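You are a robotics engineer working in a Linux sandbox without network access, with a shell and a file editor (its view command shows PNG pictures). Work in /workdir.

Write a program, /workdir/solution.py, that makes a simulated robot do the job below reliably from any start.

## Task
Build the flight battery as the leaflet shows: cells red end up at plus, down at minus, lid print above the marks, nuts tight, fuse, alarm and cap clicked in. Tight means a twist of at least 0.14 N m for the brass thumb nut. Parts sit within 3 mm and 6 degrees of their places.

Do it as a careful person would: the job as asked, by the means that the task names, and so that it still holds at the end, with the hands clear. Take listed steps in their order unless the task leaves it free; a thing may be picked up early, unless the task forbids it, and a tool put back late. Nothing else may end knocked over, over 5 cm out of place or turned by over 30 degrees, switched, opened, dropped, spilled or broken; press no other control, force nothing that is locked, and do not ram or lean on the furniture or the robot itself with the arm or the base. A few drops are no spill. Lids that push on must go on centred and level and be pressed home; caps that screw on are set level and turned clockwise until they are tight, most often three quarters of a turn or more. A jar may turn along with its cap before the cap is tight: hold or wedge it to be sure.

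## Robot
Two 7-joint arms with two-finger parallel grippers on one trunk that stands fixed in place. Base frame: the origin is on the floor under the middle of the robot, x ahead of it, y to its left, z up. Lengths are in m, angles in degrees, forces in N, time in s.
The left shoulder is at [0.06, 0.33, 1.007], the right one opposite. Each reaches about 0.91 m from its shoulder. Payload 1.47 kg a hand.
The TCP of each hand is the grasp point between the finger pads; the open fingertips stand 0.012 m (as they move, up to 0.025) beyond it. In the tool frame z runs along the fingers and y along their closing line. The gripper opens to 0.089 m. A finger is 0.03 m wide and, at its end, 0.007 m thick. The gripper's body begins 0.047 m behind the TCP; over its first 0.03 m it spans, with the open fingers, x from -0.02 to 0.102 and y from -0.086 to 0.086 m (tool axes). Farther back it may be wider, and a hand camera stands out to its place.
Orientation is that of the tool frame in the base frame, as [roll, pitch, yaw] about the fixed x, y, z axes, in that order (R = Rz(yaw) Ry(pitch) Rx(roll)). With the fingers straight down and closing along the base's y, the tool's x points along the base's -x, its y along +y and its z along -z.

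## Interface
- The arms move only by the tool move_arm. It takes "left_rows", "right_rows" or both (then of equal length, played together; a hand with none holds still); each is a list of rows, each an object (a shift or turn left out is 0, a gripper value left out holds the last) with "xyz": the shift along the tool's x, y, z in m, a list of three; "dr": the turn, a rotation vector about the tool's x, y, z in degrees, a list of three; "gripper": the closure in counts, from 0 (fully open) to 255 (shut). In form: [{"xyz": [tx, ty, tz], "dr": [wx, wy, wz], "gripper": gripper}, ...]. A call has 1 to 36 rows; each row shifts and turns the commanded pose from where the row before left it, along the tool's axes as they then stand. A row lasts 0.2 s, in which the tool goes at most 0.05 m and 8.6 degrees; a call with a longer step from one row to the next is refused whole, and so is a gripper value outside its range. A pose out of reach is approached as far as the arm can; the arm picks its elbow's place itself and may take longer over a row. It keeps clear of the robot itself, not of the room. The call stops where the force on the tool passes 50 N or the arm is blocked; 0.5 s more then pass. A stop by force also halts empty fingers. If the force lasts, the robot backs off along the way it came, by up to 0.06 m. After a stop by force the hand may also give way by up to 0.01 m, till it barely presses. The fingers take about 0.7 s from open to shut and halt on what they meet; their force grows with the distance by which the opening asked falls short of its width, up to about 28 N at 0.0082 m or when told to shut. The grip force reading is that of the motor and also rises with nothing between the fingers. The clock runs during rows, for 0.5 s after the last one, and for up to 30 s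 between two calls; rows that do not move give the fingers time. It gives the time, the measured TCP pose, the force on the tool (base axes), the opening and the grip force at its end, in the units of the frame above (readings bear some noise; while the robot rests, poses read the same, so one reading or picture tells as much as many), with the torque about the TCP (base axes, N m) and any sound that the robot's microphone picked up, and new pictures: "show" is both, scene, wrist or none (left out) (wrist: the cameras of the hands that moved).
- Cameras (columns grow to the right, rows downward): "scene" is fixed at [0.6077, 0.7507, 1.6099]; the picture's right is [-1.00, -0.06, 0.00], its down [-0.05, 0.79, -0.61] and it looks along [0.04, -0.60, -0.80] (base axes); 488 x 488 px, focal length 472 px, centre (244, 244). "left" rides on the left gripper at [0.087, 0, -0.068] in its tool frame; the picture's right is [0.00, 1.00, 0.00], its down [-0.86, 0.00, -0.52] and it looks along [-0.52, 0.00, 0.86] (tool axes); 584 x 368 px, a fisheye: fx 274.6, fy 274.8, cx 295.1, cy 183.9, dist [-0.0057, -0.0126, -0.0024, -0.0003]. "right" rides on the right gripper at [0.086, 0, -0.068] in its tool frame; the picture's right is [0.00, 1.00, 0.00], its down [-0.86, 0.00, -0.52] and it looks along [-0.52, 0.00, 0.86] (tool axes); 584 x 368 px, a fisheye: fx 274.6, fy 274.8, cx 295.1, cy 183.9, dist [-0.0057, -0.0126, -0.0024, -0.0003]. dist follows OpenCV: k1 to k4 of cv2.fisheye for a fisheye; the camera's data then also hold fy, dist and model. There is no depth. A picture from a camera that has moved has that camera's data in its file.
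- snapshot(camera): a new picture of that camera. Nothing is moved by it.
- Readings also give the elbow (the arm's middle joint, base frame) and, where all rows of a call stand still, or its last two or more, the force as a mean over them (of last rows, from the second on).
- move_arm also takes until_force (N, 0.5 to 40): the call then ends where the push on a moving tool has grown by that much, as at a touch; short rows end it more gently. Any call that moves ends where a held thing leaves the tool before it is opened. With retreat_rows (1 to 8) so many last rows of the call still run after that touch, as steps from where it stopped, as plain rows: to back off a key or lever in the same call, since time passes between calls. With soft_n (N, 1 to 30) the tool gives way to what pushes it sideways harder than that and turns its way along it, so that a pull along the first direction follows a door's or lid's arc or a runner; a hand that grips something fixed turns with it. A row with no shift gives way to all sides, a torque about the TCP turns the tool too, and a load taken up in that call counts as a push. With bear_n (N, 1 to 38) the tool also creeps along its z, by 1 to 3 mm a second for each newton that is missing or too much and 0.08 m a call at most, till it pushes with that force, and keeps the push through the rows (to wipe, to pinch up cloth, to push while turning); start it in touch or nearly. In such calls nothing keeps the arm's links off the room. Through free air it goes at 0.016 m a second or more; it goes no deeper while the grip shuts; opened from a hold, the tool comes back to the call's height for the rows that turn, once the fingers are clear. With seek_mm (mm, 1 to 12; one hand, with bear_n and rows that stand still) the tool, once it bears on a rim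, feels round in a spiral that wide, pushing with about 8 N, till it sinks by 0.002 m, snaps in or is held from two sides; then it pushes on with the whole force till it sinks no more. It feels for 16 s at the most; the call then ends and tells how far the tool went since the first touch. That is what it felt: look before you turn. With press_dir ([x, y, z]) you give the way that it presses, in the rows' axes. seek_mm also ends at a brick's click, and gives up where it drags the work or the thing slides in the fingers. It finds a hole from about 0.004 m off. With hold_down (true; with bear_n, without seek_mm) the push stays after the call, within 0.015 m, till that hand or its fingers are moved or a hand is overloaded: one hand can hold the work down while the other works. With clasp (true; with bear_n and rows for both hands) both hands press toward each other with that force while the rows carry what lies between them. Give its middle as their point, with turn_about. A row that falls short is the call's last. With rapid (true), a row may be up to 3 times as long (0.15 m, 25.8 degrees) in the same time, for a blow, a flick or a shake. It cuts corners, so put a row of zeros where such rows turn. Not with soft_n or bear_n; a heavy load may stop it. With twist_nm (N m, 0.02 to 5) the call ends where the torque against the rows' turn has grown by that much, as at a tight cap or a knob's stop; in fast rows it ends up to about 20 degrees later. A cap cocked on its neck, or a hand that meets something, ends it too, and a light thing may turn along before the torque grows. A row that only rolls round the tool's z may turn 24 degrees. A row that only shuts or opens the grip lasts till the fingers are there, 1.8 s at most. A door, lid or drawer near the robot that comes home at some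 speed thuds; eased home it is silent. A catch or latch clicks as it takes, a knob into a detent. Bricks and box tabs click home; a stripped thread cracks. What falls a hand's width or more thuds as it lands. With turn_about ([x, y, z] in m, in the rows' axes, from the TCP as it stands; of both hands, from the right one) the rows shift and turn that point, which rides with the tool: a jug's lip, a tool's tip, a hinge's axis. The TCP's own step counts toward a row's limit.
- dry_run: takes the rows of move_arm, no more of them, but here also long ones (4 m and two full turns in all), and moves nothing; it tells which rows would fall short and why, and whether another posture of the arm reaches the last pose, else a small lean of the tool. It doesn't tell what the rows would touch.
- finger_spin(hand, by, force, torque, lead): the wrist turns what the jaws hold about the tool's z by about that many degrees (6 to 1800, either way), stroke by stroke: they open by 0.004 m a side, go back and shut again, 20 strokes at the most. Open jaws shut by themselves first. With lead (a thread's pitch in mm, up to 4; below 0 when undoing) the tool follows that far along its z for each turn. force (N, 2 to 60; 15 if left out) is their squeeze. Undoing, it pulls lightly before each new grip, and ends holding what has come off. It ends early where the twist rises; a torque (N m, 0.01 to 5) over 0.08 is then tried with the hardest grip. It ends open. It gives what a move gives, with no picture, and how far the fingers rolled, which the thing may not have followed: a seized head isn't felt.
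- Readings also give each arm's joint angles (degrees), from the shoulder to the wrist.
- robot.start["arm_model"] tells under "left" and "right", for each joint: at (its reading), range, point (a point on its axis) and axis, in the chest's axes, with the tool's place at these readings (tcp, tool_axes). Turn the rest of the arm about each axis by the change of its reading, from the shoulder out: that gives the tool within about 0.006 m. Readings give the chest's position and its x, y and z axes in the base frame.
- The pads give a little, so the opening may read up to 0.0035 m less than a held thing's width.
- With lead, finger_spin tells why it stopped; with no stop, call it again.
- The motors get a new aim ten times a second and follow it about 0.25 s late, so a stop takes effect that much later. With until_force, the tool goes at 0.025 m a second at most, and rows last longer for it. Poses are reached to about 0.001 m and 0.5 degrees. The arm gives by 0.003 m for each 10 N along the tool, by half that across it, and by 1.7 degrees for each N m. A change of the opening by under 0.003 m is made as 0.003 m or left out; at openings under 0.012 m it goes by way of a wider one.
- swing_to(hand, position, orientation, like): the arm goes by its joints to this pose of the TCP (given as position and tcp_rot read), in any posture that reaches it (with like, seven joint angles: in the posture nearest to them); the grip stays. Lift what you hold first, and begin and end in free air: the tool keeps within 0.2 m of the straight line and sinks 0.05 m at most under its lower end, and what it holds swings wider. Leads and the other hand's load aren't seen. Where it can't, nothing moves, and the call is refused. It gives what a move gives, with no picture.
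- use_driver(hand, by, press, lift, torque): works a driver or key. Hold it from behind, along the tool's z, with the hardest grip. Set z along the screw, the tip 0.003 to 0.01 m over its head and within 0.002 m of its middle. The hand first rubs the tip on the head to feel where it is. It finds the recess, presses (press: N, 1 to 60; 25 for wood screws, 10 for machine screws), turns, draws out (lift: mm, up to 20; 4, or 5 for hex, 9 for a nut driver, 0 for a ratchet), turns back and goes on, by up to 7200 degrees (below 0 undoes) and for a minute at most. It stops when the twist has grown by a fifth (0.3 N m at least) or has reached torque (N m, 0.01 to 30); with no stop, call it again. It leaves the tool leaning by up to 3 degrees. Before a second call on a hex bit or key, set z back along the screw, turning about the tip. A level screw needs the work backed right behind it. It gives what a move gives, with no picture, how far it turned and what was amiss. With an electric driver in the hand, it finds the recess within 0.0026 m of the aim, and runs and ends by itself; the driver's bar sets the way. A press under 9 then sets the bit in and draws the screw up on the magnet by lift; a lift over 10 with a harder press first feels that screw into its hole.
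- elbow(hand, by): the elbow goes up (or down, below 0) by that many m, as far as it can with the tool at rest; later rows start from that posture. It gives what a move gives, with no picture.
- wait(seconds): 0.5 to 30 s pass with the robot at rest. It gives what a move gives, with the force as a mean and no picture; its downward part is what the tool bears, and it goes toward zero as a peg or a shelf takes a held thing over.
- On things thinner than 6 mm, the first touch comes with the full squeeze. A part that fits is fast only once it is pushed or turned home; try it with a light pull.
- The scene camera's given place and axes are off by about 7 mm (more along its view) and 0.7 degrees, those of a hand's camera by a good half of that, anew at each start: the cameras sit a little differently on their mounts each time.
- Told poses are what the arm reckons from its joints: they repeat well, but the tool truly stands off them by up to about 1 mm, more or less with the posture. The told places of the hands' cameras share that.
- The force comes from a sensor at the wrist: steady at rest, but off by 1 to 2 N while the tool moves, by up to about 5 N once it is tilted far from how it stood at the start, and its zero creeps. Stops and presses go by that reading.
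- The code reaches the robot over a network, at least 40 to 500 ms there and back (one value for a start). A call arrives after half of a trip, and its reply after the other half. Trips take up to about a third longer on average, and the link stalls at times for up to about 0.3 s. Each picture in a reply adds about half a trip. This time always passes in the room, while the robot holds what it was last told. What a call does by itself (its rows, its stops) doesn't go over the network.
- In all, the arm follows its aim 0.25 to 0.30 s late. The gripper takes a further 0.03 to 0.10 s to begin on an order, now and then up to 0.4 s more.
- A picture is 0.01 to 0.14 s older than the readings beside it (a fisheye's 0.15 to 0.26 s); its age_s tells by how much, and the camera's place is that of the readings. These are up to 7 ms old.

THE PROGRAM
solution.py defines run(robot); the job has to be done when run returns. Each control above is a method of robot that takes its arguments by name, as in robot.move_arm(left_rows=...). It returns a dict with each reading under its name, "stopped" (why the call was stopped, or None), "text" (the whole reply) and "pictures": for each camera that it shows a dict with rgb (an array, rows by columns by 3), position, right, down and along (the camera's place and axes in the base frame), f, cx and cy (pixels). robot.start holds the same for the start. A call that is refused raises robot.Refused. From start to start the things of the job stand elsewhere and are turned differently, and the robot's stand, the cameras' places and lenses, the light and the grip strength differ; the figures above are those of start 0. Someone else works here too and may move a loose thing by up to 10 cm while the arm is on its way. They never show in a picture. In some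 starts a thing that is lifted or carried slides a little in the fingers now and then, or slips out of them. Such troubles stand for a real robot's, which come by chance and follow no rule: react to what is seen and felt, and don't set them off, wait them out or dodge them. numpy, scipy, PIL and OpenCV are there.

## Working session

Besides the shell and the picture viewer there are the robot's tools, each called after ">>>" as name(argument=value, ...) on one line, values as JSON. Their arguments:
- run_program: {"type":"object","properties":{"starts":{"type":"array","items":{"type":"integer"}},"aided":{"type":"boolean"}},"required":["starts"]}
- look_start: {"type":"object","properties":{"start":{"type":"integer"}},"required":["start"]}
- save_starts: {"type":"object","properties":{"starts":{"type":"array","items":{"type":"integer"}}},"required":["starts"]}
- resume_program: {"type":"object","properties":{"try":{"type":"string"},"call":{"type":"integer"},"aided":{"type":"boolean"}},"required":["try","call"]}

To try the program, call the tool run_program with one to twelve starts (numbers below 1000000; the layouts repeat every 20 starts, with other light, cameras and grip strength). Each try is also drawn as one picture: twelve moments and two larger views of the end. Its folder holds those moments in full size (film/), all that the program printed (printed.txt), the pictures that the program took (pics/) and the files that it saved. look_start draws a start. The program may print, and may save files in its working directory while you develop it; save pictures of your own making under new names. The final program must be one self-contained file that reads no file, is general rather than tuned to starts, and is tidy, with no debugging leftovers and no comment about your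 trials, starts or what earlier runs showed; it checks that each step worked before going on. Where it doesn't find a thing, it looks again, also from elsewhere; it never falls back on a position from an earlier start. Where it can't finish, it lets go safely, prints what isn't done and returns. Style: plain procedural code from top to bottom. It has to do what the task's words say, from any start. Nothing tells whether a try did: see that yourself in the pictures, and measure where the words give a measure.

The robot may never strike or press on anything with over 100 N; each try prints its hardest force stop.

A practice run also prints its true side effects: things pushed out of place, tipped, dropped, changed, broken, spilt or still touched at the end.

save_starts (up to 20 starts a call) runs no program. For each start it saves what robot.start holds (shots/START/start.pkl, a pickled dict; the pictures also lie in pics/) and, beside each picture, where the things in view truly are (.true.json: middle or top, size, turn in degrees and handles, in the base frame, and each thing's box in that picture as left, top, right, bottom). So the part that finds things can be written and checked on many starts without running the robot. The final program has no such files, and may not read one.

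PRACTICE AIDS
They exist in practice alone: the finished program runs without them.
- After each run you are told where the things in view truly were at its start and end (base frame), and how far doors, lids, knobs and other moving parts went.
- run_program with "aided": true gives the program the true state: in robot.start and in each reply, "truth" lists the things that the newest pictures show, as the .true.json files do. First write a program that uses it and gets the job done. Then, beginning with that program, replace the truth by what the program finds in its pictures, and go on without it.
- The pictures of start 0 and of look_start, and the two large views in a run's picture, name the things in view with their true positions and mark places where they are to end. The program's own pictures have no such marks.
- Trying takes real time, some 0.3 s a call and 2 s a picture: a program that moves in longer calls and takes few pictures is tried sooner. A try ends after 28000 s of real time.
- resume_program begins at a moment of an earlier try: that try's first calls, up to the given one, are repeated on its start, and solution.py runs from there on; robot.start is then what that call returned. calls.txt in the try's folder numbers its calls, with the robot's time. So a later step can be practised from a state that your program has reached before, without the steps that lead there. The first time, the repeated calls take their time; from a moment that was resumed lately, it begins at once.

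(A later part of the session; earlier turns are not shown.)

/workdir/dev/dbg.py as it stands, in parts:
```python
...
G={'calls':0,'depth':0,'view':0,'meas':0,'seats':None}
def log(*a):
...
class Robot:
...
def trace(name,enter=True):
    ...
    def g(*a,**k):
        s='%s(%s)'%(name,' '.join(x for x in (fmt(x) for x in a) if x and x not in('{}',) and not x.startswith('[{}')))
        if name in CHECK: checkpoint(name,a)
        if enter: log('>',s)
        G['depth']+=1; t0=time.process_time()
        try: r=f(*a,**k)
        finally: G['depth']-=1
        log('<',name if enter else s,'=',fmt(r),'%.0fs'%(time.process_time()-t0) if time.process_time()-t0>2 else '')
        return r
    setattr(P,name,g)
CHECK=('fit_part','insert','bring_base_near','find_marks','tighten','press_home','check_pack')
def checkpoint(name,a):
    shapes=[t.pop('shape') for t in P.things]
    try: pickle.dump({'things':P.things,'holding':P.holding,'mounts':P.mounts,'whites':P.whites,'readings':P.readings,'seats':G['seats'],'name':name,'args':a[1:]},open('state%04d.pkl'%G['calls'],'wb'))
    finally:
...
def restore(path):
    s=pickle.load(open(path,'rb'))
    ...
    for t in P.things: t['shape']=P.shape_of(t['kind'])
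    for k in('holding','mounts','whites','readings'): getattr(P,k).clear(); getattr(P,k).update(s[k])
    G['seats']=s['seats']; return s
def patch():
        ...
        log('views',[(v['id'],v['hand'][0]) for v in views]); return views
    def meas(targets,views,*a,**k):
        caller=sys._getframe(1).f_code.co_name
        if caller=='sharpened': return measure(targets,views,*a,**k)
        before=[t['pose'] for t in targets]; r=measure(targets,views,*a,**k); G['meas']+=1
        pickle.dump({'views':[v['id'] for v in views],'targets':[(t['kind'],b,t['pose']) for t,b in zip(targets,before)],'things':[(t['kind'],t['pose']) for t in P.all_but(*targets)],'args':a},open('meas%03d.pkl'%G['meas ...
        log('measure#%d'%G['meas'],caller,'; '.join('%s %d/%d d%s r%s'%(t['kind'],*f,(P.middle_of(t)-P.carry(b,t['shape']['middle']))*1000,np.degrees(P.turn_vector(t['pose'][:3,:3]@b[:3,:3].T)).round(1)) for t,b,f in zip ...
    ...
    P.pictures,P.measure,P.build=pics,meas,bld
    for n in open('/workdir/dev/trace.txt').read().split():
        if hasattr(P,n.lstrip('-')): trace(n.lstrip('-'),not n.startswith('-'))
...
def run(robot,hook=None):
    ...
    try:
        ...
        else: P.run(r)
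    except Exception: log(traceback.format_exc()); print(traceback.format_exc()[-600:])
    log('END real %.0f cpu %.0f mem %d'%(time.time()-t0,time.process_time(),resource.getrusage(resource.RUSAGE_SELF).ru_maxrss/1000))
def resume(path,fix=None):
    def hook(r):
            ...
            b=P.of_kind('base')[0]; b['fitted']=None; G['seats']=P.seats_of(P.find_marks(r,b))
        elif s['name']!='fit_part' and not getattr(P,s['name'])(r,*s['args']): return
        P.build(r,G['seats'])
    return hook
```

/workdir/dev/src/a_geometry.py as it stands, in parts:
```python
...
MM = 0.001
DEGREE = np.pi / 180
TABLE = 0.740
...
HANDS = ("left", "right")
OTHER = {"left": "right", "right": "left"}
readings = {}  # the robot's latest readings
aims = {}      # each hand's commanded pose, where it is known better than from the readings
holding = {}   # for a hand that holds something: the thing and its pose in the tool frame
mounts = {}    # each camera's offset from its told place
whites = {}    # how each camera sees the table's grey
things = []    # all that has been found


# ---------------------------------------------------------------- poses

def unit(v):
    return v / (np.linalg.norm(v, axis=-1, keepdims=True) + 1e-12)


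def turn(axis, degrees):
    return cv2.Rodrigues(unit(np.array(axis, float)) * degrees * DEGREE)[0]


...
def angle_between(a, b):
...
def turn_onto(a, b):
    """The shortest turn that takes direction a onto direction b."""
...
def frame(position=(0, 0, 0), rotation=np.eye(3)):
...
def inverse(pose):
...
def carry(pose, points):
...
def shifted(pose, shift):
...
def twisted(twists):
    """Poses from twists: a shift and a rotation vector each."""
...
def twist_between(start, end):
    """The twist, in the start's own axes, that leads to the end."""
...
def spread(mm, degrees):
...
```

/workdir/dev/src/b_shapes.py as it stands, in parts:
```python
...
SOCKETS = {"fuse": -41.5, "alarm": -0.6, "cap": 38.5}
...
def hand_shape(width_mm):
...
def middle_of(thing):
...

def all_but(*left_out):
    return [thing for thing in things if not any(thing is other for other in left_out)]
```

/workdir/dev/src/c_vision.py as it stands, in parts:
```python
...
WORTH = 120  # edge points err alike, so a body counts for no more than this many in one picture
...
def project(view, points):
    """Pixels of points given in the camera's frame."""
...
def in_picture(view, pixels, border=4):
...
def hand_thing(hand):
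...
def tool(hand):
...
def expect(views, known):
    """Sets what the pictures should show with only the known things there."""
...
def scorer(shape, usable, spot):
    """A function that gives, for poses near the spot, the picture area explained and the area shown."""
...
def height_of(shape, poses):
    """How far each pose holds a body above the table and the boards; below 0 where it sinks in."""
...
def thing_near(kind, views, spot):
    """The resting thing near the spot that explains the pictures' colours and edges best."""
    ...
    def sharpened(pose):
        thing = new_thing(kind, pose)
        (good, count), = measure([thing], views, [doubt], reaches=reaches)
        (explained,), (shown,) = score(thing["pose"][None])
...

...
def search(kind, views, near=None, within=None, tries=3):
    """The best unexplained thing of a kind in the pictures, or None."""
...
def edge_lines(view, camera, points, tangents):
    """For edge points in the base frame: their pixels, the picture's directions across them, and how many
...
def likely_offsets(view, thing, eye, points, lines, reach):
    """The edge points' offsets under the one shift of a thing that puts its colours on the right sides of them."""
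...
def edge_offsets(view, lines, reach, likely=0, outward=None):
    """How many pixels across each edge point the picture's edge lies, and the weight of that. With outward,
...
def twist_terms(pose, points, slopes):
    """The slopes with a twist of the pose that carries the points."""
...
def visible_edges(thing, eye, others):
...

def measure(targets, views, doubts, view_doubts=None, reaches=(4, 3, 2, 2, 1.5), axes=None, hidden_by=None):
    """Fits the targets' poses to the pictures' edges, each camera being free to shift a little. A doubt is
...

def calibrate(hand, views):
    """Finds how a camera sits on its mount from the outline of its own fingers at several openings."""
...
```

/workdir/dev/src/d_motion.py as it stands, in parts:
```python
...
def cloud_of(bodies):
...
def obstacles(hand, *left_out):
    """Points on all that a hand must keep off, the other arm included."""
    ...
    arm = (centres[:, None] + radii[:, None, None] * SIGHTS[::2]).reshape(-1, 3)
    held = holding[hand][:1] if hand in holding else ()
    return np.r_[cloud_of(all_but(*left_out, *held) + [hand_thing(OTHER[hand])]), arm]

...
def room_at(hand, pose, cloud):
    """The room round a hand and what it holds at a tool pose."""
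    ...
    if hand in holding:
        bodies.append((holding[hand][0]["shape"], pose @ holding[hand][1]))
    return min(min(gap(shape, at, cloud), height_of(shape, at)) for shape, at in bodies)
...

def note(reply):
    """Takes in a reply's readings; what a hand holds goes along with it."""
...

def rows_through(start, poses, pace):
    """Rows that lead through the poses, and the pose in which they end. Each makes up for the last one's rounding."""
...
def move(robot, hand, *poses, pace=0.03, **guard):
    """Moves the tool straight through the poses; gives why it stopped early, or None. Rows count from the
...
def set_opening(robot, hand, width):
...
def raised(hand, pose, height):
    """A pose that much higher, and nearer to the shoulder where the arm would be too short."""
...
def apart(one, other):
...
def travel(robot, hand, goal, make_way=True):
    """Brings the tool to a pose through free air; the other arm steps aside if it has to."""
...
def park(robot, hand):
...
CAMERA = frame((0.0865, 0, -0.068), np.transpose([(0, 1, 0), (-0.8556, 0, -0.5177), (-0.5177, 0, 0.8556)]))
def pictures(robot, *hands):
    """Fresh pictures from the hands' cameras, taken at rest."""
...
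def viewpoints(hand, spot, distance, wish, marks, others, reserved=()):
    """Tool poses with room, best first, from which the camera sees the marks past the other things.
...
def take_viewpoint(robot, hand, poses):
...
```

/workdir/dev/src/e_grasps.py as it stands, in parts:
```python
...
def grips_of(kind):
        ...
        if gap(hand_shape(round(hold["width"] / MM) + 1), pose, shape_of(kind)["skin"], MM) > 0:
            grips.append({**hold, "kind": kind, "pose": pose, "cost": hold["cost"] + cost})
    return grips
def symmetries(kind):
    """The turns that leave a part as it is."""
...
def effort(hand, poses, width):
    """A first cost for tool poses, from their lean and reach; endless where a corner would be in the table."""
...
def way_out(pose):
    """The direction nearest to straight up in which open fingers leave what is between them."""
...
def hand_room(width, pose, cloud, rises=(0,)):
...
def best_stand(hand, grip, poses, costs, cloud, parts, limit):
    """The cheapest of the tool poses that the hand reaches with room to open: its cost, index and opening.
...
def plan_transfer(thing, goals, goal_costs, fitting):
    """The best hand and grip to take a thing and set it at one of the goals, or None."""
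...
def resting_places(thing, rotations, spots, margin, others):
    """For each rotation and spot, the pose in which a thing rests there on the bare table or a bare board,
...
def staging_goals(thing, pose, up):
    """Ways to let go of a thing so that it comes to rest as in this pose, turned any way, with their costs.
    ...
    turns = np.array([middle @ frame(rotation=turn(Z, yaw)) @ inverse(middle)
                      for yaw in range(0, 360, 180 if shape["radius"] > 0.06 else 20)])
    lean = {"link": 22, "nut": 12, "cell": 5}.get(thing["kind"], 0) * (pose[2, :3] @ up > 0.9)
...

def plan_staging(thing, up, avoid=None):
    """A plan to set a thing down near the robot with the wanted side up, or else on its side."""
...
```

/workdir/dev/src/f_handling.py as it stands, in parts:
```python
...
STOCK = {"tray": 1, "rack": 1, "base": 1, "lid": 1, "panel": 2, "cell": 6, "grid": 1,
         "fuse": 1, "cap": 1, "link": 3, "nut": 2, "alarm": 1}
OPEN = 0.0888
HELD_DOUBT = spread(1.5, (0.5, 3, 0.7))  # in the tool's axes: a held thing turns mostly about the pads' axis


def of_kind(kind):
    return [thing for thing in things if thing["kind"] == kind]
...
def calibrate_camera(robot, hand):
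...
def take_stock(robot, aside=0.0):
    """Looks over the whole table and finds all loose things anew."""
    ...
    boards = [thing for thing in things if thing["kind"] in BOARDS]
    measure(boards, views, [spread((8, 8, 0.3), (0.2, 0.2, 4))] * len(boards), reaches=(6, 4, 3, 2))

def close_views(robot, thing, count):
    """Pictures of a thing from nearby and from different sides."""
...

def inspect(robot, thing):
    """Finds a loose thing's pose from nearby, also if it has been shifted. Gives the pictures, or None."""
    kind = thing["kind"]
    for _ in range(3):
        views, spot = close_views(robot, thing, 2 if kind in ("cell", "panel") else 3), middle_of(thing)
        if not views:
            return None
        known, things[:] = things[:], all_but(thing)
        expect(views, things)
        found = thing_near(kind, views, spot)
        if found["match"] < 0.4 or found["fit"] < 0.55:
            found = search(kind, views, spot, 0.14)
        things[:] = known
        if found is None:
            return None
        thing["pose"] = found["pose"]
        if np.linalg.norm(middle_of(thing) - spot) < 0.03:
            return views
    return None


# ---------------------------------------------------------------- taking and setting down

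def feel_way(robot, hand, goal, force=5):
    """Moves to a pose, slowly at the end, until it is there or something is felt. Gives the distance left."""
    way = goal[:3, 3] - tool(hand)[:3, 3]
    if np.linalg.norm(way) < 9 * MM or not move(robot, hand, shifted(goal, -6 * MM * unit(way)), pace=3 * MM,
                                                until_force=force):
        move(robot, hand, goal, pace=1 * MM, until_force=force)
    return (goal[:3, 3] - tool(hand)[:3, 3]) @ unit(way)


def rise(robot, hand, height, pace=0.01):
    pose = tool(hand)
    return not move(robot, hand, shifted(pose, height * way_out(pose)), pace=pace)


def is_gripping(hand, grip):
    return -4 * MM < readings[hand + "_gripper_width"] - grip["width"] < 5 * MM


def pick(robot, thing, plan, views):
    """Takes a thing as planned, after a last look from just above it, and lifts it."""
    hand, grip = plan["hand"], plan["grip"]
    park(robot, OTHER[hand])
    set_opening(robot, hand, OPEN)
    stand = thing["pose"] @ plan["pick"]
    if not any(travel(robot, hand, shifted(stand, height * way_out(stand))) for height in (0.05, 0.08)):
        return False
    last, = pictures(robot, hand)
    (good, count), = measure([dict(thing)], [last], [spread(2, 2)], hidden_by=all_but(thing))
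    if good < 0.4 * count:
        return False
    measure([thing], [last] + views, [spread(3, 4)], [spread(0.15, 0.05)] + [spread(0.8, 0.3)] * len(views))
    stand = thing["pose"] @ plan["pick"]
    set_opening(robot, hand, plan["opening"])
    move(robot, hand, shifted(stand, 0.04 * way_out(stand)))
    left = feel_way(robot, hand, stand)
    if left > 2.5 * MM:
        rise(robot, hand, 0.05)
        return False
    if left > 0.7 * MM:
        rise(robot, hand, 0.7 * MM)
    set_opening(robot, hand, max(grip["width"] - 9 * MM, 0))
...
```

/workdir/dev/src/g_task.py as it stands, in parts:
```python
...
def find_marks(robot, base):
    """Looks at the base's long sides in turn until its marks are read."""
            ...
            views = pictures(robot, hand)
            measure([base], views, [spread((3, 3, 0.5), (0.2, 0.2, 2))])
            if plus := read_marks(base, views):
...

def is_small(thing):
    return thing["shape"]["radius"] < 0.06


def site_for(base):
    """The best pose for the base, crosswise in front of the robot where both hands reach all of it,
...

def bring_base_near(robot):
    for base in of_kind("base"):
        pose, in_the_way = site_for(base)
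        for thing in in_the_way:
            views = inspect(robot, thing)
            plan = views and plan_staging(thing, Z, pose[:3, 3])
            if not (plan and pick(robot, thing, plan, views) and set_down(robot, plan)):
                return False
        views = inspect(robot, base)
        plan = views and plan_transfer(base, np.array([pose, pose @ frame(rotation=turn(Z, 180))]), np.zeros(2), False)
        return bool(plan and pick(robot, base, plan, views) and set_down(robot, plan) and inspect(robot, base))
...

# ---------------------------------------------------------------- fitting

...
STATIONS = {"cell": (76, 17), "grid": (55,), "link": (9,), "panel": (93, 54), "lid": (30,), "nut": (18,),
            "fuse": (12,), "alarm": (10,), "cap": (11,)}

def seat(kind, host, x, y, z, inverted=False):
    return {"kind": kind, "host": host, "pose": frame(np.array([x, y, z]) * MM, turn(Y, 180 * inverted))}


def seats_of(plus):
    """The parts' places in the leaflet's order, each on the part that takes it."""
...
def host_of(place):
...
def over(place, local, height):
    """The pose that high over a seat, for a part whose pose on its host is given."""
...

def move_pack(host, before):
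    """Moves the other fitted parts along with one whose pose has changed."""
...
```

>>> resume_program(try="009_start0", call=778)

```text
start 0: the program ran to its end; ended at 1368 s after 155 calls; force stops 0; side effects: none; picture: runs/011_start0/film.png
truly, at the start (base frame, m): pack base middle [0.683, 0.018, 0.8], turned -68.0 degrees; blue cell middle [0.625, 0.528, 0.775], turned 42.0 degrees; blue cell middle [0.558, 0.271, 0.783], turned -96.0 degrees; blue cell middle [0.623, 0.264, 0.783], turned -96.0 degrees; blue cell middle [0.629, 0.324, 0.783], turned -96.0 degrees; blue cell middle [0.552, 0.211, 0.783], turned -96.0 degrees; blue cell middle [0.617, 0.205, 0.783], turned -96.0 degrees; side panel middle [0.713, 0.255, 0.793], turned -96.0 degrees; side panel middle [0.783, 0.249, 0.793], turned -96.0 degrees; cell grid middle [0.74, -0.294, 0.76], turned -92.0 degrees; copper link middle [0.699, -0.125, 0.748], turned -2.0 degrees; copper link middle [0.52, 0.017, 0.748], turned 70.0 degrees; copper link middle [0.495, -0.24, 0.748], turned 99.0 degrees; pack lid middle [0.854, -0.308, 0.756], turned 111.0 degrees; brass thumb nut middle [0.605, -0.338, 0.755], turned -132.0 degrees; brass thumb nut middle [0.546, -0.423, 0.75], turned -2.0 degrees
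truly, at the end (base frame, m): pack base middle [0.605, -0.002, 0.8], turned -90.0 degrees; blue cell middle [0.605, 0.035, 0.781], turned 56.0 degrees; side panel middle [0.621, -0.002, 0.791], turned -90.0 degrees; side panel middle [0.59, -0.002, 0.791], turned -90.0 degrees; cell grid middle [0.605, -0.001, 0.823], turned 90.0 degrees; copper link middle [0.605, 0.049, 0.824], turned -90.0 degrees; copper link middle [0.605, -0.001, 0.824], turned -89.0 degrees; copper link middle [0.606, -0.051, 0.824], turned 90.0 degrees; pack lid middle [0.693, -0.471, 0.755], turned 93.0 degrees; brass thumb nut middle [0.606, -0.338, 0.755], turned -132.0 degrees; brass thumb nut middle [0.546, -0.423, 0.75], turned -2.0 degrees; blade fuse middle [0.646, -0.395, 0.752], turned 84.0 degrees; voltage alarm middle [0.683, -0.233, 0.755], turned 130.0 degrees; dust cap middle [0.674, -0.279, 0.754], turned -117.0 degrees; cell rack middle [0.676, 0.26, 0.755], turned -96.0 degrees; fittings board middle [0.691, -0.292, 0.748], turned -92.0 degrees
Not done: lid
```

```bash
cd /workdir/dev; cat > brief.sh <<'EOF'
#!/bin/bash
# brief.sh log from to width
sed -n "${2:-1},${3:-9999}p" $1 | grep -v "views \[\|< align = True\|> align\|> watch\|watch = True\|let_go\|> inspect\|< inspect = \[\|> pick\|< pick = True\|w88\|> insert\|feel_way\|> set_down\|> offer\|< offer = \[" | sed -E 's/misfit\(.*\) = /misfit /; s/ m-?[01]\.[0-9]+ f[01]\.[0-9]+//g; s/ +/ /g; s/ T \[[^]]*\]//; s/measure_fit //; s/move_arm //; s/ arr arr (True|False)//; s/\[ /[/g; s/ \]/]/g; s/, /,/g' | cut -c1-${4:-190}
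EOF
./brief.sh ../runs/011_start0/log.txt
```

```text
 778 1120 > fit_part(seat(panel [0. -16. 7.]))
 790 1142 < plan_transfer(panel[782.5 248.5 792.3] up[-0. 0.03 1.] yaw84.3 arr [0.0,0.0] True) = plan(left c3.1 Y place lean 0 open 19/8) 
 796 1150 measure#1 pick panel 105/135 d[0.63 -0.13 0.37] r[-0.1 -0.5 -0.1]
 796 1150 measure#2 pick panel 358/437 d[0.5 -0.1 0.23] r[0. -0.3 -0.]
 797 1150 . left [776.4 249.5 897.5] F [-0.2,0.3,-0.5] w18.7 
 799 1153 . left [781. 249.5 854.] F [-0.2,0.0,-0.3] w18.7 
 800 1156 . left [781.9 248.8 847.9] F [-0.3,0.0,-0.6] w18.7 
 801 1158 . left [781.4 248.8 848.1] F [-0.3,0.1,0.6] w3.6 
 811 1174 measure#3 panel 140/152 d[0.17 -0.69 -0.37] r[-0.1 0.2 -0.2]; base 254/345 d[-0.11 -1.21 0.18] r[0. -0. 0.4]
 811 1174 < misfit 0.0018 
 815 1177 measure#4 panel 135/154 d[-0.14 -0.06 -0.1] r[0. 0.1 0.]; base 281/394 d[-0.02 0.23 0.13] r[0. -0. -0.2]
 815 1177 < misfit 0.0004 
 817 1178 . left [589.3 -0.8 901.2] F [-0.1,-0.2,-1.3] w2.9 
 820 1183 measure#5 panel 184/205 d[-0.42 -0.16 -0.13] r[0.2 0.1 0.]; base 267/359 d[-0.46 -0.44 0.13] r[-0. -0. -0.]
 820 1183 < misfit 0.0015 
 822 1184 . left [588.9 -1.4 849.2] F [-0.4,0.2,-0.2] w2.9 stopped in row 34 (left hand): TOUCH 
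 823 1192 . left [588.9 -1.4 849.5] F [-0.1,0.1,0.5] w7.9 
 827 1196 measure#6 panel 169/270 d[0.55 0.37 -2.82] r[0.1 0.4 0.4]; base 261/320 d[0.15 0.22 0.62] r[-0. -0. -0.1]
 827 1196 < insert = True 2s
 827 1196 < fit_part = True 5s
 827 1196 > fit_part(seat(panel [0. 16. 7.]))
 837 1213 < plan_transfer(panel[721.2 254.7 792.9] up[0. 0.01 1.] yaw84.1 arr [0.0,0.0] True) = plan(left c0.8 Y place lean 0 open 19/8) 
 842 1220 measure#7 pick panel 108/108 d[0.22 0.31 0.3] r[0.1 0.1 0.2]
 842 1220 measure#8 pick panel 452/539 d[0.79 -0.35 0.64] r[-0.3 -0.7 0.1]
 843 1220 . left [721.8 254.7 899.1] F [-0.1,0.1,-0.3] w18.4 
 845 1223 . left [722.1 254.5 855.8] F [-0.1,-0.1,-0.4] w18.4 
 846 1226 . left [722. 254.4 849.4] F [-0.1,0.0,-0.5] w18.4 
 847 1228 . left [721.7 254.4 849.4] F [-1.1,0.0,-0.2] w3.2 
 855 1240 measure#9 panel 129/134 d[0.28 -0.15 -1.] r[0.3 -0.2 -0.1]; base 274/378 d[0.15 0.43 0.48] r[0. 0. -0.]
 855 1240 < misfit 0.0006 
 859 1243 measure#10 panel 106/129 d[0.21 -0.61 -1.62] r[0.7 -0. 0.]; base 267/354 d[-0.16 0.11 0.45] r[0. 0. 0.1]
 859 1243 < misfit 0.0009 
 861 1245 . left [621.4 -0.2 904.4] F [0.0,0.1,-1.0] w2.9 
 864 1249 measure#11 panel 177/198 d[-0.06 0.54 0.81] r[-0.7 -0.1 -0.2]; base 266/351 d[0.05 -0.24 0.15] r[0. -0. -0.1]
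 864 1249 < misfit 0.0017 
 868 1252 measure#12 panel 178/197 d[0.06 -0.42 0.49] r[-0.2 -0. -0.1]; base 259/348 d[-0.49 -0.46 0.11] r[0. 0. -0.3]
 868 1252 < misfit 0.0015 
 870 1254 . left [621.7 -2.6 848.9] F [0.0,0.1,0.0] w2.9 stopped in row 35 (left hand): TOUCH 
 871 1262 . left [620.6 -2.5 849.6] F [-0.5,0.1,0.5] w7.9 
 875 1266 measure#13 panel 184/214 d[-0.14 -0.27 -0.37] r[-0.3 -0.1 0.2]; base 258/341 d[-0.58 0.21 -0.01] r[0. 0. -0.4]
 875 1266 < insert = True 3s
 875 1266 < fit_part = True 5s
 875 1266 > fit_part(seat(lid [0. 0. 96.]))
 886 1285 < plan_transfer(lid[855.1 -308.4 755.] up[0.04 0.08 1.] yaw110.4 arr [0.0] True) = None 
 886 1285 < plan_transfer(lid[855.1 -308.4 755.] up[0.04 0.08 1.] yaw110.4) = plan(right c6.3 X place lean 30 open 29/29) 
 886 1285 < plan_staging(lid[855.1 -308.4 755.] up[0.04 0.08 1.] yaw110.4 [0.0,0.0,1.0]) = plan(right c6.3 X place lean 30 open 29/29) 
 890 1294 measure#14 pick lid 294/383 d[0.27 -0.22 0.59] r[-1. 0.5 0.1]
 890 1294 measure#15 pick lid 1283/1556 d[0.16 -0.33 0.32] r[-0.3 0.2 -0.1]
 891 1294 . right [858.1 -311.8 837.1] F [-1.0,-0.4,-0.1] w28.8 
 893 1296 . right [857.1 -310.4 792.1] F [-1.1,-0.6,-0.1] w28.8 
 894 1300 . right [857.4 -309.8 787.] F [-0.7,-0.1,0.6] w28.8 
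 895 1302 . right [857.7 -310. 787.3] F [-0.4,-0.6,2.5] w23.6 
 900 1309 measure#16 set_down lid 257/308 d[-0.3 -0.02 -0.07] r[0.3 1.1 0.4]
 901 1309 . right [668.5 -540.2 787.3] F [-0.7,-0.6,-0.8] w23.6 
 902 1313 . right [668.4 -540.3 781.7] F [-0.7,-0.7,0.2] w23.6 
 903 1315 . right [668.4 -540.3 781.6] F [-0.6,-0.5,0.1] w29.3 
 904 1318 < set_down = True 
 914 1332 < plan_transfer(lid[670.5 -540. 749.1] up[0. 0. 1.] yaw70.2 arr [0.0] True) = plan(right c0.1 Y place lean 0 open 58/58) 
 918 1341 measure#17 pick lid 286/316 d[0.4 0.12 0.85] r[-0.6 -0.2 -0.1]
 918 1341 measure#18 pick lid 1449/1627 d[0.32 0.01 0.68] r[-0.2 -0.1 -0.1]
 919 1341 . right [670.6 -540.2 813.9] F [-0.8,-0.3,-0.1] w58.0 
 921 1344 . right [671.1 -539.7 770.2] F [-0.8,-0.5,0.0] w58.0 
 922 1347 . right [670.5 -540. 764.3] F [-0.7,-0.5,-0.1] w58.0 
 923 1349 . right [670.5 -540. 764.2] F [-0.7,-0.6,0.1] w42.0 
 926 1353 . swing_to right [694.4 -449.7 827.4] F [-0.1,0.4,-0.8] w32.9 stopped (right hand): the held thing left the tool; the commanded pose is now the measured one 
 926 1355 travel FAILED right P[604.2 -2.3 902.4] z[-0. 0. -1.] x[0.01 1. 0.]
 933 1367 measure#19 lid 113/446 d[1.37 -0.5 -2.35] r[-0.8 -0.1 -0.3]; base 188/206 d[1.65 0.53 0.39] r[-0. -0. 0.8]
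 933 1367 < align = False 
 933 1367 < insert = False 
 933 1367 < fit_part = False 10s
 933 1367 END real 111 cpu 22 mem 171
```

```bash
cd /workdir/dev; python3 show.py 011 2.3 150 m12
```

```text
view 22 shift [0.06 1.   0.44] [-0.    0.06  0.22]
```

View /workdir/dev/a.png

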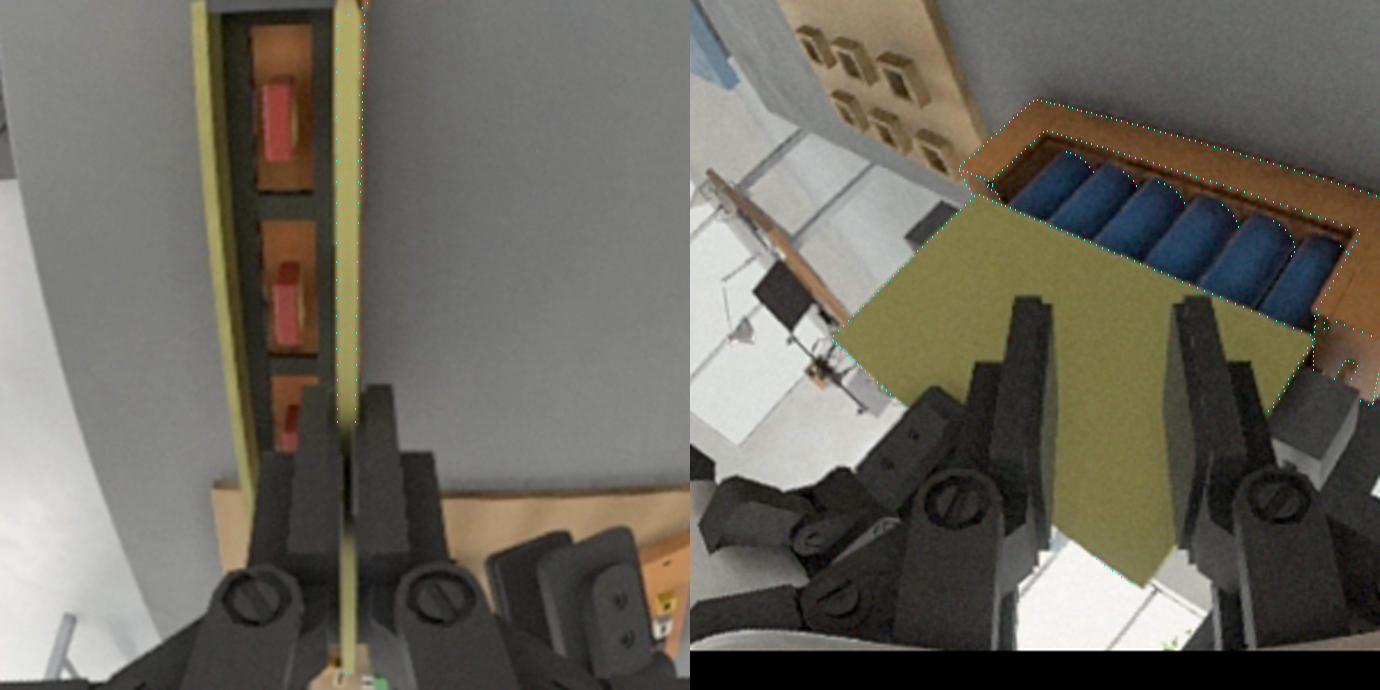

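```bash
cd /workdir/dev; python3 - <<'EOF'
p='src/a_geometry.py'; s=open(p).read()
s=s.replace('''holding = {}   # for a hand that holds something: the thing and its pose in the tool frame''','''holding = {}   # for a hand that holds something: the thing, its pose in the tool frame and the grip''')
s=s.replace('''things = []    # all that has been found
''','''things = []    # all that has been found


class Setback(Exception):
    """A step that has not worked."""


def require(outcome, trouble):
    if not outcome:
        raise Setback(trouble)
    return outcome
''')
open(p,'w').write(s)

p='src/c_vision.py'; s=open(p).read()
a=s.index('def measure('); b=s.index('def calibrate(')
s=s[:a]+'''def measure(groups, views, doubts, view_doubts=None, reaches=(4, 3, 2, 2, 1.5), axes=None):
    """Fits rigid groups of things to the pictures' edges, each camera being free to shift a little. A doubt is a
    group's spread along and about the given axes, else the base's. The first thing of a group counts most;
    for each of those it gives how many edge points fit, and of how many."""
    origins = [frame(middle_of(group[0]), rotation) for group, rotation in zip(groups, axes or [np.eye(3)] * len(groups))]
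    members = [(i, thing, inverse(origins[i]) @ thing["pose"]) for i, group in enumerate(groups) for thing in group]
    origins += [view["camera"] for view in views]
    stiffness = np.concatenate([*doubts, *(view_doubts or [spread(0.4, 0.1)] * len(views))]) ** -2.0
    twists = np.zeros((len(origins), 6))
    for reach in reaches:
        poses = origins @ twisted(twists)
        matrix, pull = np.diag(stiffness), -stiffness * twists.ravel()
        fits = np.zeros((len(groups), 2))
        for (i, thing, _), (j, view) in product(members, enumerate(views, len(groups))):
            first, eye = thing is groups[i][0], poses[j][:3, 3]
            if reach > 4 and not first:
                continue
            points, tangents = visible_edges(thing, eye, all_but(thing) + view["hands"])
            inside = in_picture(view, project(view, carry(inverse(poses[j]), points)), 6)
            points, tangents = points[inside], tangents[inside]
            if len(points):
                lines = edge_lines(view, poses[j], points, tangents)
                likely = likely_offsets(view, thing, eye, points, lines, reach) if reach > 4 else 0
                offsets, weights = edge_offsets(view, lines, min(reach, 4), likely)
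                fits[i] += np.multiply(first, (((weights > 0.05) & (np.abs(offsets) < 0.8)).sum(), len(points)))
                weights = weights * WORTH / (WORTH + len(points)) * (1 if first else 0.3)
                terms = np.c_[twist_terms(poses[i], points, lines[2]), -twist_terms(poses[j], points, lines[2])]
                columns = np.r_[6 * i:6 * i + 6, 6 * j:6 * j + 6]
                matrix[np.ix_(columns, columns)] += terms.T @ (terms * weights[:, None])
                pull[columns] += terms.T @ (weights * offsets)
        twists += np.linalg.solve(matrix, pull).reshape(-1, 6)
        for i, thing, offset in members:
            thing["pose"] = origins[i] @ twisted(twists[i]) @ offset
    return fits


'''+s[b:]
s=s.replace("measure([thing], views, [doubt], reaches=reaches)","measure([[thing]], views, [doubt], reaches=reaches)")
open(p,'w').write(s)

p='src/d_motion.py'; s=open(p).read()
s=s.replace('''    held = holding[hand][:1] if hand in holding else ()
''','''    held = [holding[hand]["thing"]] if hand in holding else []
''')
s=s.replace('''(holding[hand][0]["shape"], pose @ holding[hand][1])''','''(holding[hand]["thing"]["shape"], pose @ holding[hand]["pose"])''')
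a=s.index('def note('); b=s.index('def rows_through')
s=s[:a]+'''def squeeze_of(grip):
    """The opening to ask for the full grip."""
    return max(grip["width"] - 9 * MM, 0)


def note(reply):
    """Takes in a reply's readings. What a hand holds goes along with it, as long as it keeps the fingers apart."""
    readings.update({name: value for name, value in reply.items() if name != "pictures"})
    for hand, hold in list(holding.items()):
        thing = hold["thing"]
        thing["pose"] = tool(hand) @ hold["pose"]
        if readings[hand + "_gripper_width"] < squeeze_of(hold["grip"]) + 1.2 * MM:
            del holding[hand]
            thing["dropped"] = True
            raise Setback(f"the {thing['kind']} slipped out of the fingers")
    return reply


'''+s[b:]
open(p,'w').write(s)

p='src/e_grasps.py'; s=open(p).read()
s=s.replace('''            grips.append({**hold, "kind": kind, "pose": pose, "cost": hold["cost"] + cost})''','''            fitting = hold["fitting"] and (kind != "nut" or angle == across == 0)
            grips.append({**hold, "kind": kind, "pose": pose, "cost": hold["cost"] + cost, "fitting": fitting})''')
a=s.index('def plan_staging')
s=s[:a]+'''def staging_choices(thing, up, avoid=None):
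    """Goals near the robot for a thing with the wanted side up, or else on its side, and their costs."""
    long, goals, costs = not is_small(thing), [], []
    spots = [spot for spot in product(np.arange(0.55, 0.72, 0.03), np.arange(-0.54, 0.55, 0.03))
             if avoid is None or np.linalg.norm(spot - avoid[:2]) > 0.17]
    side = X if thing["kind"] in ("cell", "nut") else Y
    for rest in [up] if long or thing["pose"][2, :3] @ up > 0.8 else [up, side, -side]:
        rotations = [turn(Z, yaw) @ turn_onto(rest, Z) for yaw in ((70, 90, 110) if long else (0,))]
        places = sorted(resting_places(thing, rotations, spots, 0.012 if long else 0.025, all_but(thing)),
                        key=lambda place: 0.2 * apart(place[0], thing["pose"]) + 0.3 * abs(place[0][0, 3] - 0.57) - place[1])
        for pose, _ in places[:10:5]:
            more_goals, more_costs = staging_goals(thing, pose, up)
            goals, costs = goals + more_goals, costs + more_costs
    require(goals, f"there is no room to set the {thing['kind']} down")
    return np.array(goals), np.array(costs)


'''
s=s.replace('''180 if shape["radius"] > 0.06 else 20''','''20 if is_small(thing) else 180''')
open(p,'w').write(s)
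p='src/b_shapes.py'; s=open(p).read()
s=s.replace('''def all_but(''','''def is_small(thing):
    return thing["shape"]["radius"] < 0.06


def all_but(''')
open(p,'w').write(s)

p='src/f_handling.py'; s=open(p).read()
s=s.replace("measure(boards, views,","measure([[board] for board in boards], views,")
a=s.index('def feel_way')
s=s[:a]+'''def feel_way(robot, hand, goal, force=5):
    """Moves to a pose, slowly at the end, until it is there or something is felt. Gives the distance left."""
    way = goal[:3, 3] - tool(hand)[:3, 3]
    if np.linalg.norm(way) < 9 * MM or not move(robot, hand, shifted(goal, -6 * MM * unit(way)), pace=3 * MM,
                                                until_force=force):
        move(robot, hand, goal, pace=1 * MM, until_force=force)
    return (goal[:3, 3] - tool(hand)[:3, 3]) @ unit(way)


def commanded(hand):
    return aims.get(hand, tool(hand))


def rise(robot, hand, height):
    """Draws open fingers up and off what is between them."""
    pose = commanded(hand)
    move(robot, hand, shifted(pose, height * way_out(pose)), pace=0.01)


def pick(robot, thing, plan, views):
    """Takes a thing as planned, after a last look from just above it, and lifts it."""
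    hand, grip, kind = plan["hand"], plan["grip"], thing["kind"]
    park(robot, OTHER[hand])
    set_opening(robot, hand, OPEN)
    stand = thing["pose"] @ plan["pick"]
    require(any(travel(robot, hand, shifted(stand, height * way_out(stand))) for height in (0.05, 0.08)),
            f"there is no clear way to the {kind}")
    last, expected = pictures(robot, hand), thing["pose"]
    (good, count), = measure([[thing]], last, [spread(2, 2)])
    thing["pose"] = expected
    require(good >= 0.45 * count, f"the {kind} is not where it was")
    measure([[thing]], last + views, [spread(3, 4)], [spread(0.15, 0.05)] + [spread(0.8, 0.3)] * len(views))
    stand = thing["pose"] @ plan["pick"]
    set_opening(robot, hand, plan["opening"])
    move(robot, hand, shifted(stand, 0.04 * way_out(stand)))
    left = feel_way(robot, hand, stand)
    if left < 2.5 * MM:
        if left > 0.7 * MM:
            rise(robot, hand, 0.7 * MM)
        set_opening(robot, hand, squeeze_of(grip))
    width = readings[hand + "_gripper_width"]
    if left >= 2.5 * MM or not max(squeeze_of(grip) + 1.5 * MM, grip["width"] - 4 * MM) < width < grip["width"] + 5 * MM:
        let_go(robot, hand, plan["opening"])
        raise Setback(f"the fingers did not close on the {kind}")
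    off = twist_between(tool(hand), stand)[:3] * (1, 0, 1)
    holding[hand] = {"thing": thing, "grip": grip, "pose": frame(off) @ inverse(grip["pose"])}
    require(not move(robot, hand, shifted(commanded(hand), 0.016 * Z), pace=4 * MM)
            and not move(robot, hand, raised(hand, commanded(hand), 0.025), pace=0.01), f"the {kind} is stuck")


def let_go(robot, hand, opening):
    holding.pop(hand, None)
    set_opening(robot, hand, opening)
    rise(robot, hand, 0.045)


def tool_for(hand, goal):
    """The tool pose that has the held thing at a goal."""
    return goal @ inverse(holding[hand]["pose"])


def follow_slide(hand, views):
    """Finds by its colours how the held thing has slid and turned between the pads."""
    thing, pads = holding[hand]["thing"], tool(hand) @ frame(0.015 * Z)
    expect(views, all_but(thing))
    score, steps = scorer(thing["shape"], views, middle_of(thing)), np.arange(-3, 4)
    for shift, angle in ((4 * MM, 12 * DEGREE), (2 * MM, 4 * DEGREE), (1 * MM, 1.5 * DEGREE)):
        slides = twisted(np.array([(x * shift, 0, z * shift, 0, a * angle, 0) for x, z, a in product(steps, repeat=3)]))
        poses = pads @ slides @ inverse(pads) @ thing["pose"]
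        thing["pose"] = poses[score(poses)[0].argmax()]


def measure_held(hand, views, others=(), doubts=()):
    """Measures the held thing in the fingers, and other groups with it. Gives the share of each that fits."""
    thing, results = holding[hand]["thing"], []
    before = [other["pose"] for other in things]
    for slid in (False, True):
        if slid:
            set_poses(before)
            follow_slide(hand, views)
        fits = measure([[thing], *others], views, [HELD_DOUBT, *doubts], VIEW_DOUBTS[:len(views)], WIDE_REACHES,
                       [tool(hand)[:3, :3]] + [np.eye(3)] * len(others))
        results.append((fits[:, 0] / (fits[:, 1] + 5), [other["pose"] for other in things]))
        if results[0][0][0] > 0.7:
            break
    shares, poses = max(results, key=lambda result: result[0][0])
    set_poses(poses if shares[0] > 0.45 else before)
    holding[hand]["pose"] = inverse(tool(hand)) @ thing["pose"]
    return shares


def set_poses(poses):
    for thing, pose in zip(things, poses):
        thing["pose"] = pose


def set_down(robot, hand, goal, release):
    """Carries the held thing to a goal on the table and leaves it there."""
    require(any(travel(robot, hand, shifted(tool_for(hand, goal), height * Z)) for height in (0.04, 0.08)),
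            "there is no clear way to set a part down")
    measure_held(hand, pictures(robot, hand))
    stand = tool_for(hand, goal)
    stand = shifted(stand, max(MM - height_of(hand_shape(round(release / MM)), stand), -0.5 * MM) * Z)
    move(robot, hand, shifted(stand, 0.035 * Z))
    feel_way(robot, hand, stand, 4)
    let_go(robot, hand, release)


def transfer(robot, thing, views, goals, costs):
    """Takes a thing and sets it down at one of the goals."""
    plan = require(plan_transfer(thing, goals, costs, False), f"no grip on the {thing['kind']} is within reach")
    pick(robot, thing, plan, views)
    set_down(robot, plan["hand"], plan["goal"], plan["release"])


def put_away(robot, hand, up):
    """Lifts the held thing clear and sets it down on a free place."""
    thing, grip, cloud = holding[hand]["thing"], holding[hand]["grip"], obstacles(hand)
    stands = [shifted(commanded(hand), height * Z) for height in (0, 0.03, 0.06, 0.09, 0.12)]
    move(robot, hand, next((stand for stand in stands if room_at(hand, stand, cloud) > 0.015), stands[-1]), pace=5 * MM)
    park(robot, OTHER[hand])
    measure_held(hand, pictures(robot, hand))
    goals, costs = staging_choices(thing, up)
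    stands = tool_for(hand, goals)
    _, best, release = best_stand(hand, grip, stands, costs + effort(hand, stands, grip["width"]),
                                  cloud_of(all_but(thing)), goals, 40)
    require(best is not None, f"the {thing['kind']} cannot be set down")
    set_down(robot, hand, goals[best], release)


'''
s=s.replace('''HELD_DOUBT = spread(1.5, (0.5, 3, 0.7))  # in the tool's axes: a held thing turns mostly about the pads' axis
''','''HELD_DOUBT = spread(1.5, (0.5, 3, 0.7))  # in the tool's axes: a held thing turns mostly about the pads' axis
VIEW_DOUBTS = [spread(0.15, 0.05), spread(1.5, 0.3)]  # of the working hand's camera and of the other one
WIDE_REACHES = (10, 6, 3, 2, 2, 1.5)
''')
open(p,'w').write(s)

p='src/g_task.py'; s=open(p).read()
s=s.replace("measure([base], views,","measure([[base]], views,").replace('''def is_small(thing):
    return thing["shape"]["radius"] < 0.06


''','')
a=s.index('def bring_base_near'); b=s.index('# ---------------------------------------------------------------- fitting')
s=s[:a]+'''def bring_base_near(robot):
    base, = require(of_kind("base"), "the base is not to be seen")
    pose, in_the_way = site_for(base)
    for thing in in_the_way:
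        transfer(robot, thing, inspect(robot, thing), *staging_choices(thing, Z, pose[:3, 3]))
    transfer(robot, base, inspect(robot, base), np.array([pose, pose @ frame(rotation=turn(Z, 180))]), np.zeros(2))
    inspect(robot, base)


'''+s[b:]
a=s.index('def move_pack')
s=s[:a]+'''def place_pack(pose):
    """Puts the base level on the table at a pose, and all fitted parts on their seats."""
    base, = of_kind("base")
    base["pose"] = frame((*pose[:2, 3], TABLE), turn_onto(pose[:3, 2], Z) @ pose[:3, :3])
    for kind in ("grid", "lid", None):
        for thing in things:
            if thing.get("fitted") and kind in (thing["kind"], None):
                thing["pose"] = host_of(thing["fitted"])["pose"] @ thing["fitted"]["pose"]


def pack_with(host):
    """The fitted parts that show where the pack is, this one first."""
    place_pack(of_kind("base")[0]["pose"])
    return [host] + [thing for thing in all_but(host) if "fitted" in thing and thing["kind"] in ("base", "grid", "lid")]


def watch(robot, hand, place, local):
    """Brings the other hand's camera to where it sees the held part and its seat from the side."""
    thing, other = holding[hand]["thing"], OTHER[hand]
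    height = STATIONS[thing["kind"]][-1] * MM
    lowest = carry(over(place, local, height), thing["shape"]["skin"])
    marks = lowest[lowest[:, 2] < lowest[:, 2].min() + 0.012]
    marks = marks[::max(len(marks) // 30, 1)]
    spot = marks.mean(0) + 0.01 * Z
    working = [{**hand_thing(hand), "pose": tool_for(hand, over(place, local, at))} for at in (height, 0)]
    own = unit(((working[0]["pose"] @ CAMERA)[:3, 3] - spot) * (1, 1, 0))

    def wish(sights):
        return 3 * np.abs(sights[:, 2] - 0.5) + 5 * (unit(sights * (1, 1, 0)) @ own) ** 2

    return take_viewpoint(robot, other, viewpoints(other, spot, 0.15 + 0.3 * thing["shape"]["radius"], wish, marks,
                                                   all_but(thing) + working[:1], working))


def misfit(thing, goal):
    """How far aside of a goal the worst corner of a thing is."""
    corners = thing["shape"]["corners"]
    return np.linalg.norm((carry(thing["pose"], corners) - carry(goal, corners))[:, :2], axis=1).max()


def align(robot, hands, place, local, height):
    """Brings the held part exactly over its seat, by eye."""
    hand, kind = hands[0], place["kind"]
    thing, grip = holding[hand]["thing"], holding[hand]["grip"]
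    for _ in range(4):
        shares = measure_held(hand, pictures(robot, *hands), [pack_with(host_of(place))], [PACK_DOUBT])
        require(shares[0] > 0.45, f"the {kind} is not to be seen in the fingers")
        require(shares[1] > 0.4, "the pack is not where it was")
        require(hand_room(grip["width"] + 2 * MM, tool_for(hand, over(place, local, 0)), cloud_of(all_but(thing))) > -MM,
                f"the {kind} has slid too far in the fingers")
        error = misfit(thing, over(place, local, height))
        require(not move(robot, hand, tool_for(hand, over(place, local, height)), pace=5 * MM), "the hand met something")
        if error < 1.5 * MM:
            break


def offer(robot, hand, place, local):
    """Carries the held part to just over its seat. Gives the hands whose cameras watch it."""
    heights = np.array(STATIONS[place["kind"]]) * MM
    require(any(travel(robot, hand, tool_for(hand, over(place, local, heights[0] + extra))) for extra in (0.012, 0.03)),
            "there is no clear way to the pack")
    hands = (hand, OTHER[hand]) if watch(robot, hand, place, local) else (hand,)
    align(robot, hands, place, local, heights[0] + 4 * MM)
    require(not move(robot, hand, tool_for(hand, over(place, local, heights[-1])), pace=4 * MM, until_force=5),
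            f"the {place['kind']} met something on its way in")
    return hands


def height_over(thing, place):
    return thing["pose"][2, 3] - over(place, place["pose"], 0)[2, 3]


def lower_in(robot, hands, place, local):
    """Lowers the held part onto its seat, trying a little aside where it meets a rim."""
    hand, height = hands[0], STATIONS[place["kind"]][-1] * MM
    for attempt in range(8):
        align(robot, hands, place, local, height)
        aside = turn(Z, 130 * attempt) @ X * 0.7 * MM * (attempt > 1)
        if attempt > 1:
            move(robot, hand, shifted(commanded(hand), aside))
        move(robot, hand, shifted(commanded(hand), -(height + 3 * MM) * Z), pace=max(MM, height / 33), until_force=4)
        if height_over(holding[hand]["thing"], place) < 2.5 * MM:
            return
        move(robot, hand, tool_for(hand, over(place, local, height)), pace=4 * MM)
    raise Setback(f"the {place['kind']} does not go in")


def tighten(robot, hands, place, local):
    raise SystemExit


def press_home(robot, hands, place, local):
    raise SystemExit


def is_seated(robot, hands, thing, place):
    """Looks whether a part that has been let go sits on its seat."""
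    views, pack = pictures(robot, *hands), pack_with(host_of(place))
    thing["pose"] = over(place, place["pose"], 0)
    fits = measure([[thing], pack], views, [spread(1.5, 2), PACK_DOUBT], VIEW_DOUBTS[:len(views)], WIDE_REACHES)
    error = twist_between(over(place, place["pose"], 0) @ frame(thing["shape"]["middle"]),
                          thing["pose"] @ frame(thing["shape"]["middle"]))
    return fits[0, 0] > 0.4 * fits[0, 1] and np.linalg.norm(error[:3]) < 3 * MM and np.linalg.norm(error[3:]) < 6 * DEGREE


def insert(robot, plan, place, local):
    """Fits the held part and looks whether it sits."""
    thing, kind = holding[plan["hand"]]["thing"], place["kind"]
    hands = offer(robot, plan["hand"], place, local)
    (tighten if kind == "nut" else press_home if kind in SOCKETS else lower_in)(robot, hands, place, local)
    let_go(robot, plan["hand"], plan["release"])
    require(is_seated(robot, hands, thing, place), f"the {kind} does not sit in its place")
    thing["fitted"] = place


def advance(robot, place):
    """Takes the handiest loose part for a seat and fits it, or sets it where a better grip can be had."""
    kind, up = place["kind"], place["pose"][2, :3]
    loose = require([thing for thing in of_kind(kind) if "fitted" not in thing], f"no loose {kind} is to be seen")
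    thing = min(loose, key=lambda thing: angle_between(thing["pose"][2, :3], up) / 100 + middle_of(thing)[0])
    views, host = inspect(robot, thing), host_of(place)["pose"]
    goals = host @ place["pose"] @ symmetries(kind)
    if plan := plan_transfer(thing, goals, np.zeros(len(goals)), True):
        pick(robot, thing, plan, views)
        insert(robot, plan, place, inverse(host) @ plan["goal"])
    else:
        transfer(robot, thing, views, *staging_choices(thing, up))


def recover(robot, place):
    """After a setback: frees the hands and finds again what is no longer where it was."""
    for hand in HANDS:
        if hand in holding:
            put_away(robot, hand, place["pose"][2, :3])
    for hand in HANDS:
        park(robot, hand)
    if any(thing.get("dropped") for thing in things) or any(len(of_kind(kind)) < STOCK[kind] for kind in STOCK):
        take_stock(robot)


def fit_part(robot, place):
    trouble = None
    for _ in range(8):
        try:
            if trouble:
                recover(robot, place)
                trouble = None
            advance(robot, place)
        except Setback as setback:
            trouble = setback
        if any(thing.get("fitted") is place for thing in things):
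            return True
    return False


def prepare(robot):
    for hand in HANDS:
        park(robot, hand)
    for hand in HANDS:
        calibrate_camera(robot, hand)
    take_stock(robot)
    bring_base_near(robot)
    base = of_kind("base")[0]
    base["fitted"] = None
    return seats_of(find_marks(robot, base))


def build(robot, seats):
    for place in seats:
        if not any(thing.get("fitted") is place for thing in things) and not fit_part(robot, place):
            print("Not done:", place["kind"])
            break


def run(robot):
    note(robot.start)
    build(robot, prepare(robot))
'''
s=s.replace('''

def seat(kind''','''PACK_DOUBT = spread((2, 2, 0.7), (0.1, 0.1, 1))


def seat(kind''')
open(p,'w').write(s)

p='src/f_handling.py'; s=open(p).read()
a=s.index('def inspect'); b=s.index('# ---------------------------------------------------------------- taking and setting down')
s=s[:a]+'''def inspect(robot, thing):
    """Finds a loose thing's pose from nearby, also if it has been shifted. Gives the pictures."""
    kind = thing["kind"]
    for _ in range(3):
        views, spot = close_views(robot, thing, 2 if kind in ("cell", "panel") else 3), middle_of(thing)
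        require(views, f"no camera gets near the {kind}")
        things[:] = all_but(thing)
        expect(views, things)
        found = thing_near(kind, views, spot)
        if found["match"] < 0.4 or found["fit"] < 0.55:
            found = require(search(kind, views, spot, 0.14), f"the {kind} is not where it was")
        thing["pose"] = found["pose"]
        things.append(thing)
        if np.linalg.norm(middle_of(thing) - spot) < 0.03:
            return views
    raise Setback(f"the {kind} does not stay put")


'''+s[b:]
open(p,'w').write(s)

p='dbg.py'; s=open(p).read()
s=s.replace('''    def meas(targets,views,*a,**k):
        caller=sys._getframe(1).f_code.co_name
        if caller=='sharpened': return measure(targets,views,*a,**k)
        before=[t['pose'] for t in targets]; r=measure(targets,views,*a,**k); G['meas']+=1''','''    def meas(groups,views,*a,**k):
        caller=sys._getframe(1).f_code.co_name
        if caller=='sharpened': return measure(groups,views,*a,**k)
        targets=[g[0] for g in groups]
        before=[t['pose'] for t in targets]; r=measure(groups,views,*a,**k); G['meas']+=1''')
s=s.replace("'things':[(t['kind'],t['pose']) for t in P.all_but(*targets)],'args':a}","'things':[(t['kind'],t['pose']) for t in P.all_but(*targets)],'args':a,'riders':[[t['kind'] for t in g[1:]] for g in groups]}")
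s=s.replace("        finally: G['depth']-=1\n","        except P.Setback as e:\n            if not hasattr(e,'seen'): e.seen=1; log('SETBACK',name,e)\n            raise\n        finally: G['depth']-=1\n")
s=s.replace("    except Exception: log","    except SystemExit: log('exit')\n    except Exception: log")
s=s.replace("'readings':P.readings,","'readings':P.readings,'aims':P.aims,").replace("for k in('holding','mounts','whites','readings'): getattr(P,k).clear(); getattr(P,k).update(s[k])","for k in('holding','mounts','whites','readings','aims'): getattr(P,k).clear(); getattr(P,k).update(s.get(k,{}))")
s=s.replace("elif s['name']!='fit_part' and not getattr(P,s['name'])(r,*s['args']): return\n","elif s['name']=='insert':\n            try: P.insert(r,*s['args'])\n            except P.Setback: P.recover(r,s['args'][1])\n")
s=s.replace("CHECK=('fit_part','insert',","CHECK=('fit_part','recover','insert',").replace("        P.build(r,G['seats'])\n    return hook","        elif s['name']=='recover': P.recover(r,*s['args'])\n        P.build(r,G['seats'])\n    return hook")
open(p,'w').write(s)
open('trace.txt','w').write('calibrate_camera take_stock -search inspect pick set_down insert fit_part advance recover put_away bring_base_near find_marks -plan_transfer -site_for watch align offer lower_in -misfit -height_over -follow_slide -is_seated let_go tighten press_home check_pack find_pack\n')
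EOF
./build.sh; python3 -c "import prog"; sed -i 's/\\|> offer/\\|> advance\\|< advance\\|lower_in\\|< align\\|< insert\\|< fit_part\\|< pick\\|< set_down\\|> offer/' brief.sh; sed -i 's/s\/misfit/s\/height_over\\(.*\\) = \/height \/; s\/is_seated\\(.*\\) = \/seated \/; s\/measure_held \/\/; s\/misfit/' brief.sh; cat brief.sh; ls ../runs/011_start0/state*; head -3 ../runs/011_start0/calls.txt; tail -2 ../runs/011_start0/calls.txt
```

```text
#!/bin/bash
# brief.sh log from to width
sed -n "${2:-1},${3:-9999}p" $1 | grep -v "views \[\|< align = True\|> align\|> watch\|watch = True\|let_go\|> inspect\|< inspect = \[\|> pick\|< pick = True\|w88\|> insert\|feel_way\|> set_down\|> advance\|< advance\|lower_in\|< align\|< insert\|< fit_part\|< pick\|< set_down\|> offer\|< offer = \[" | sed -E 's/height_over\(.*\) = /height /; s/is_seated\(.*\) = /seated /; s/measure_held //; s/misfit\(.*\) = /misfit /; s/ m-?[01]\.[0-9]+ f[01]\.[0-9]+//g; s/ +/ /g; s/ T \[[^]]*\]//; s/measure_fit //; s/move_arm //; s/ arr arr (True|False)//; s/\[ /[/g; s/ \]/]/g; s/, /,/g' | cut -c1-${4:-190}
../runs/011_start0/state0778.pkl
../runs/011_start0/state0803.pkl
../runs/011_start0/state0827.pkl
../runs/011_start0/state0849.pkl
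../runs/011_start0/state0875.pkl
../runs/011_start0/state0925.pkl
1 3.3 s swing_to
2 6.3 s swing_to
3 7.9 s move_arm
932 1367.2 s snapshot
933 1367.5 s snapshot
```

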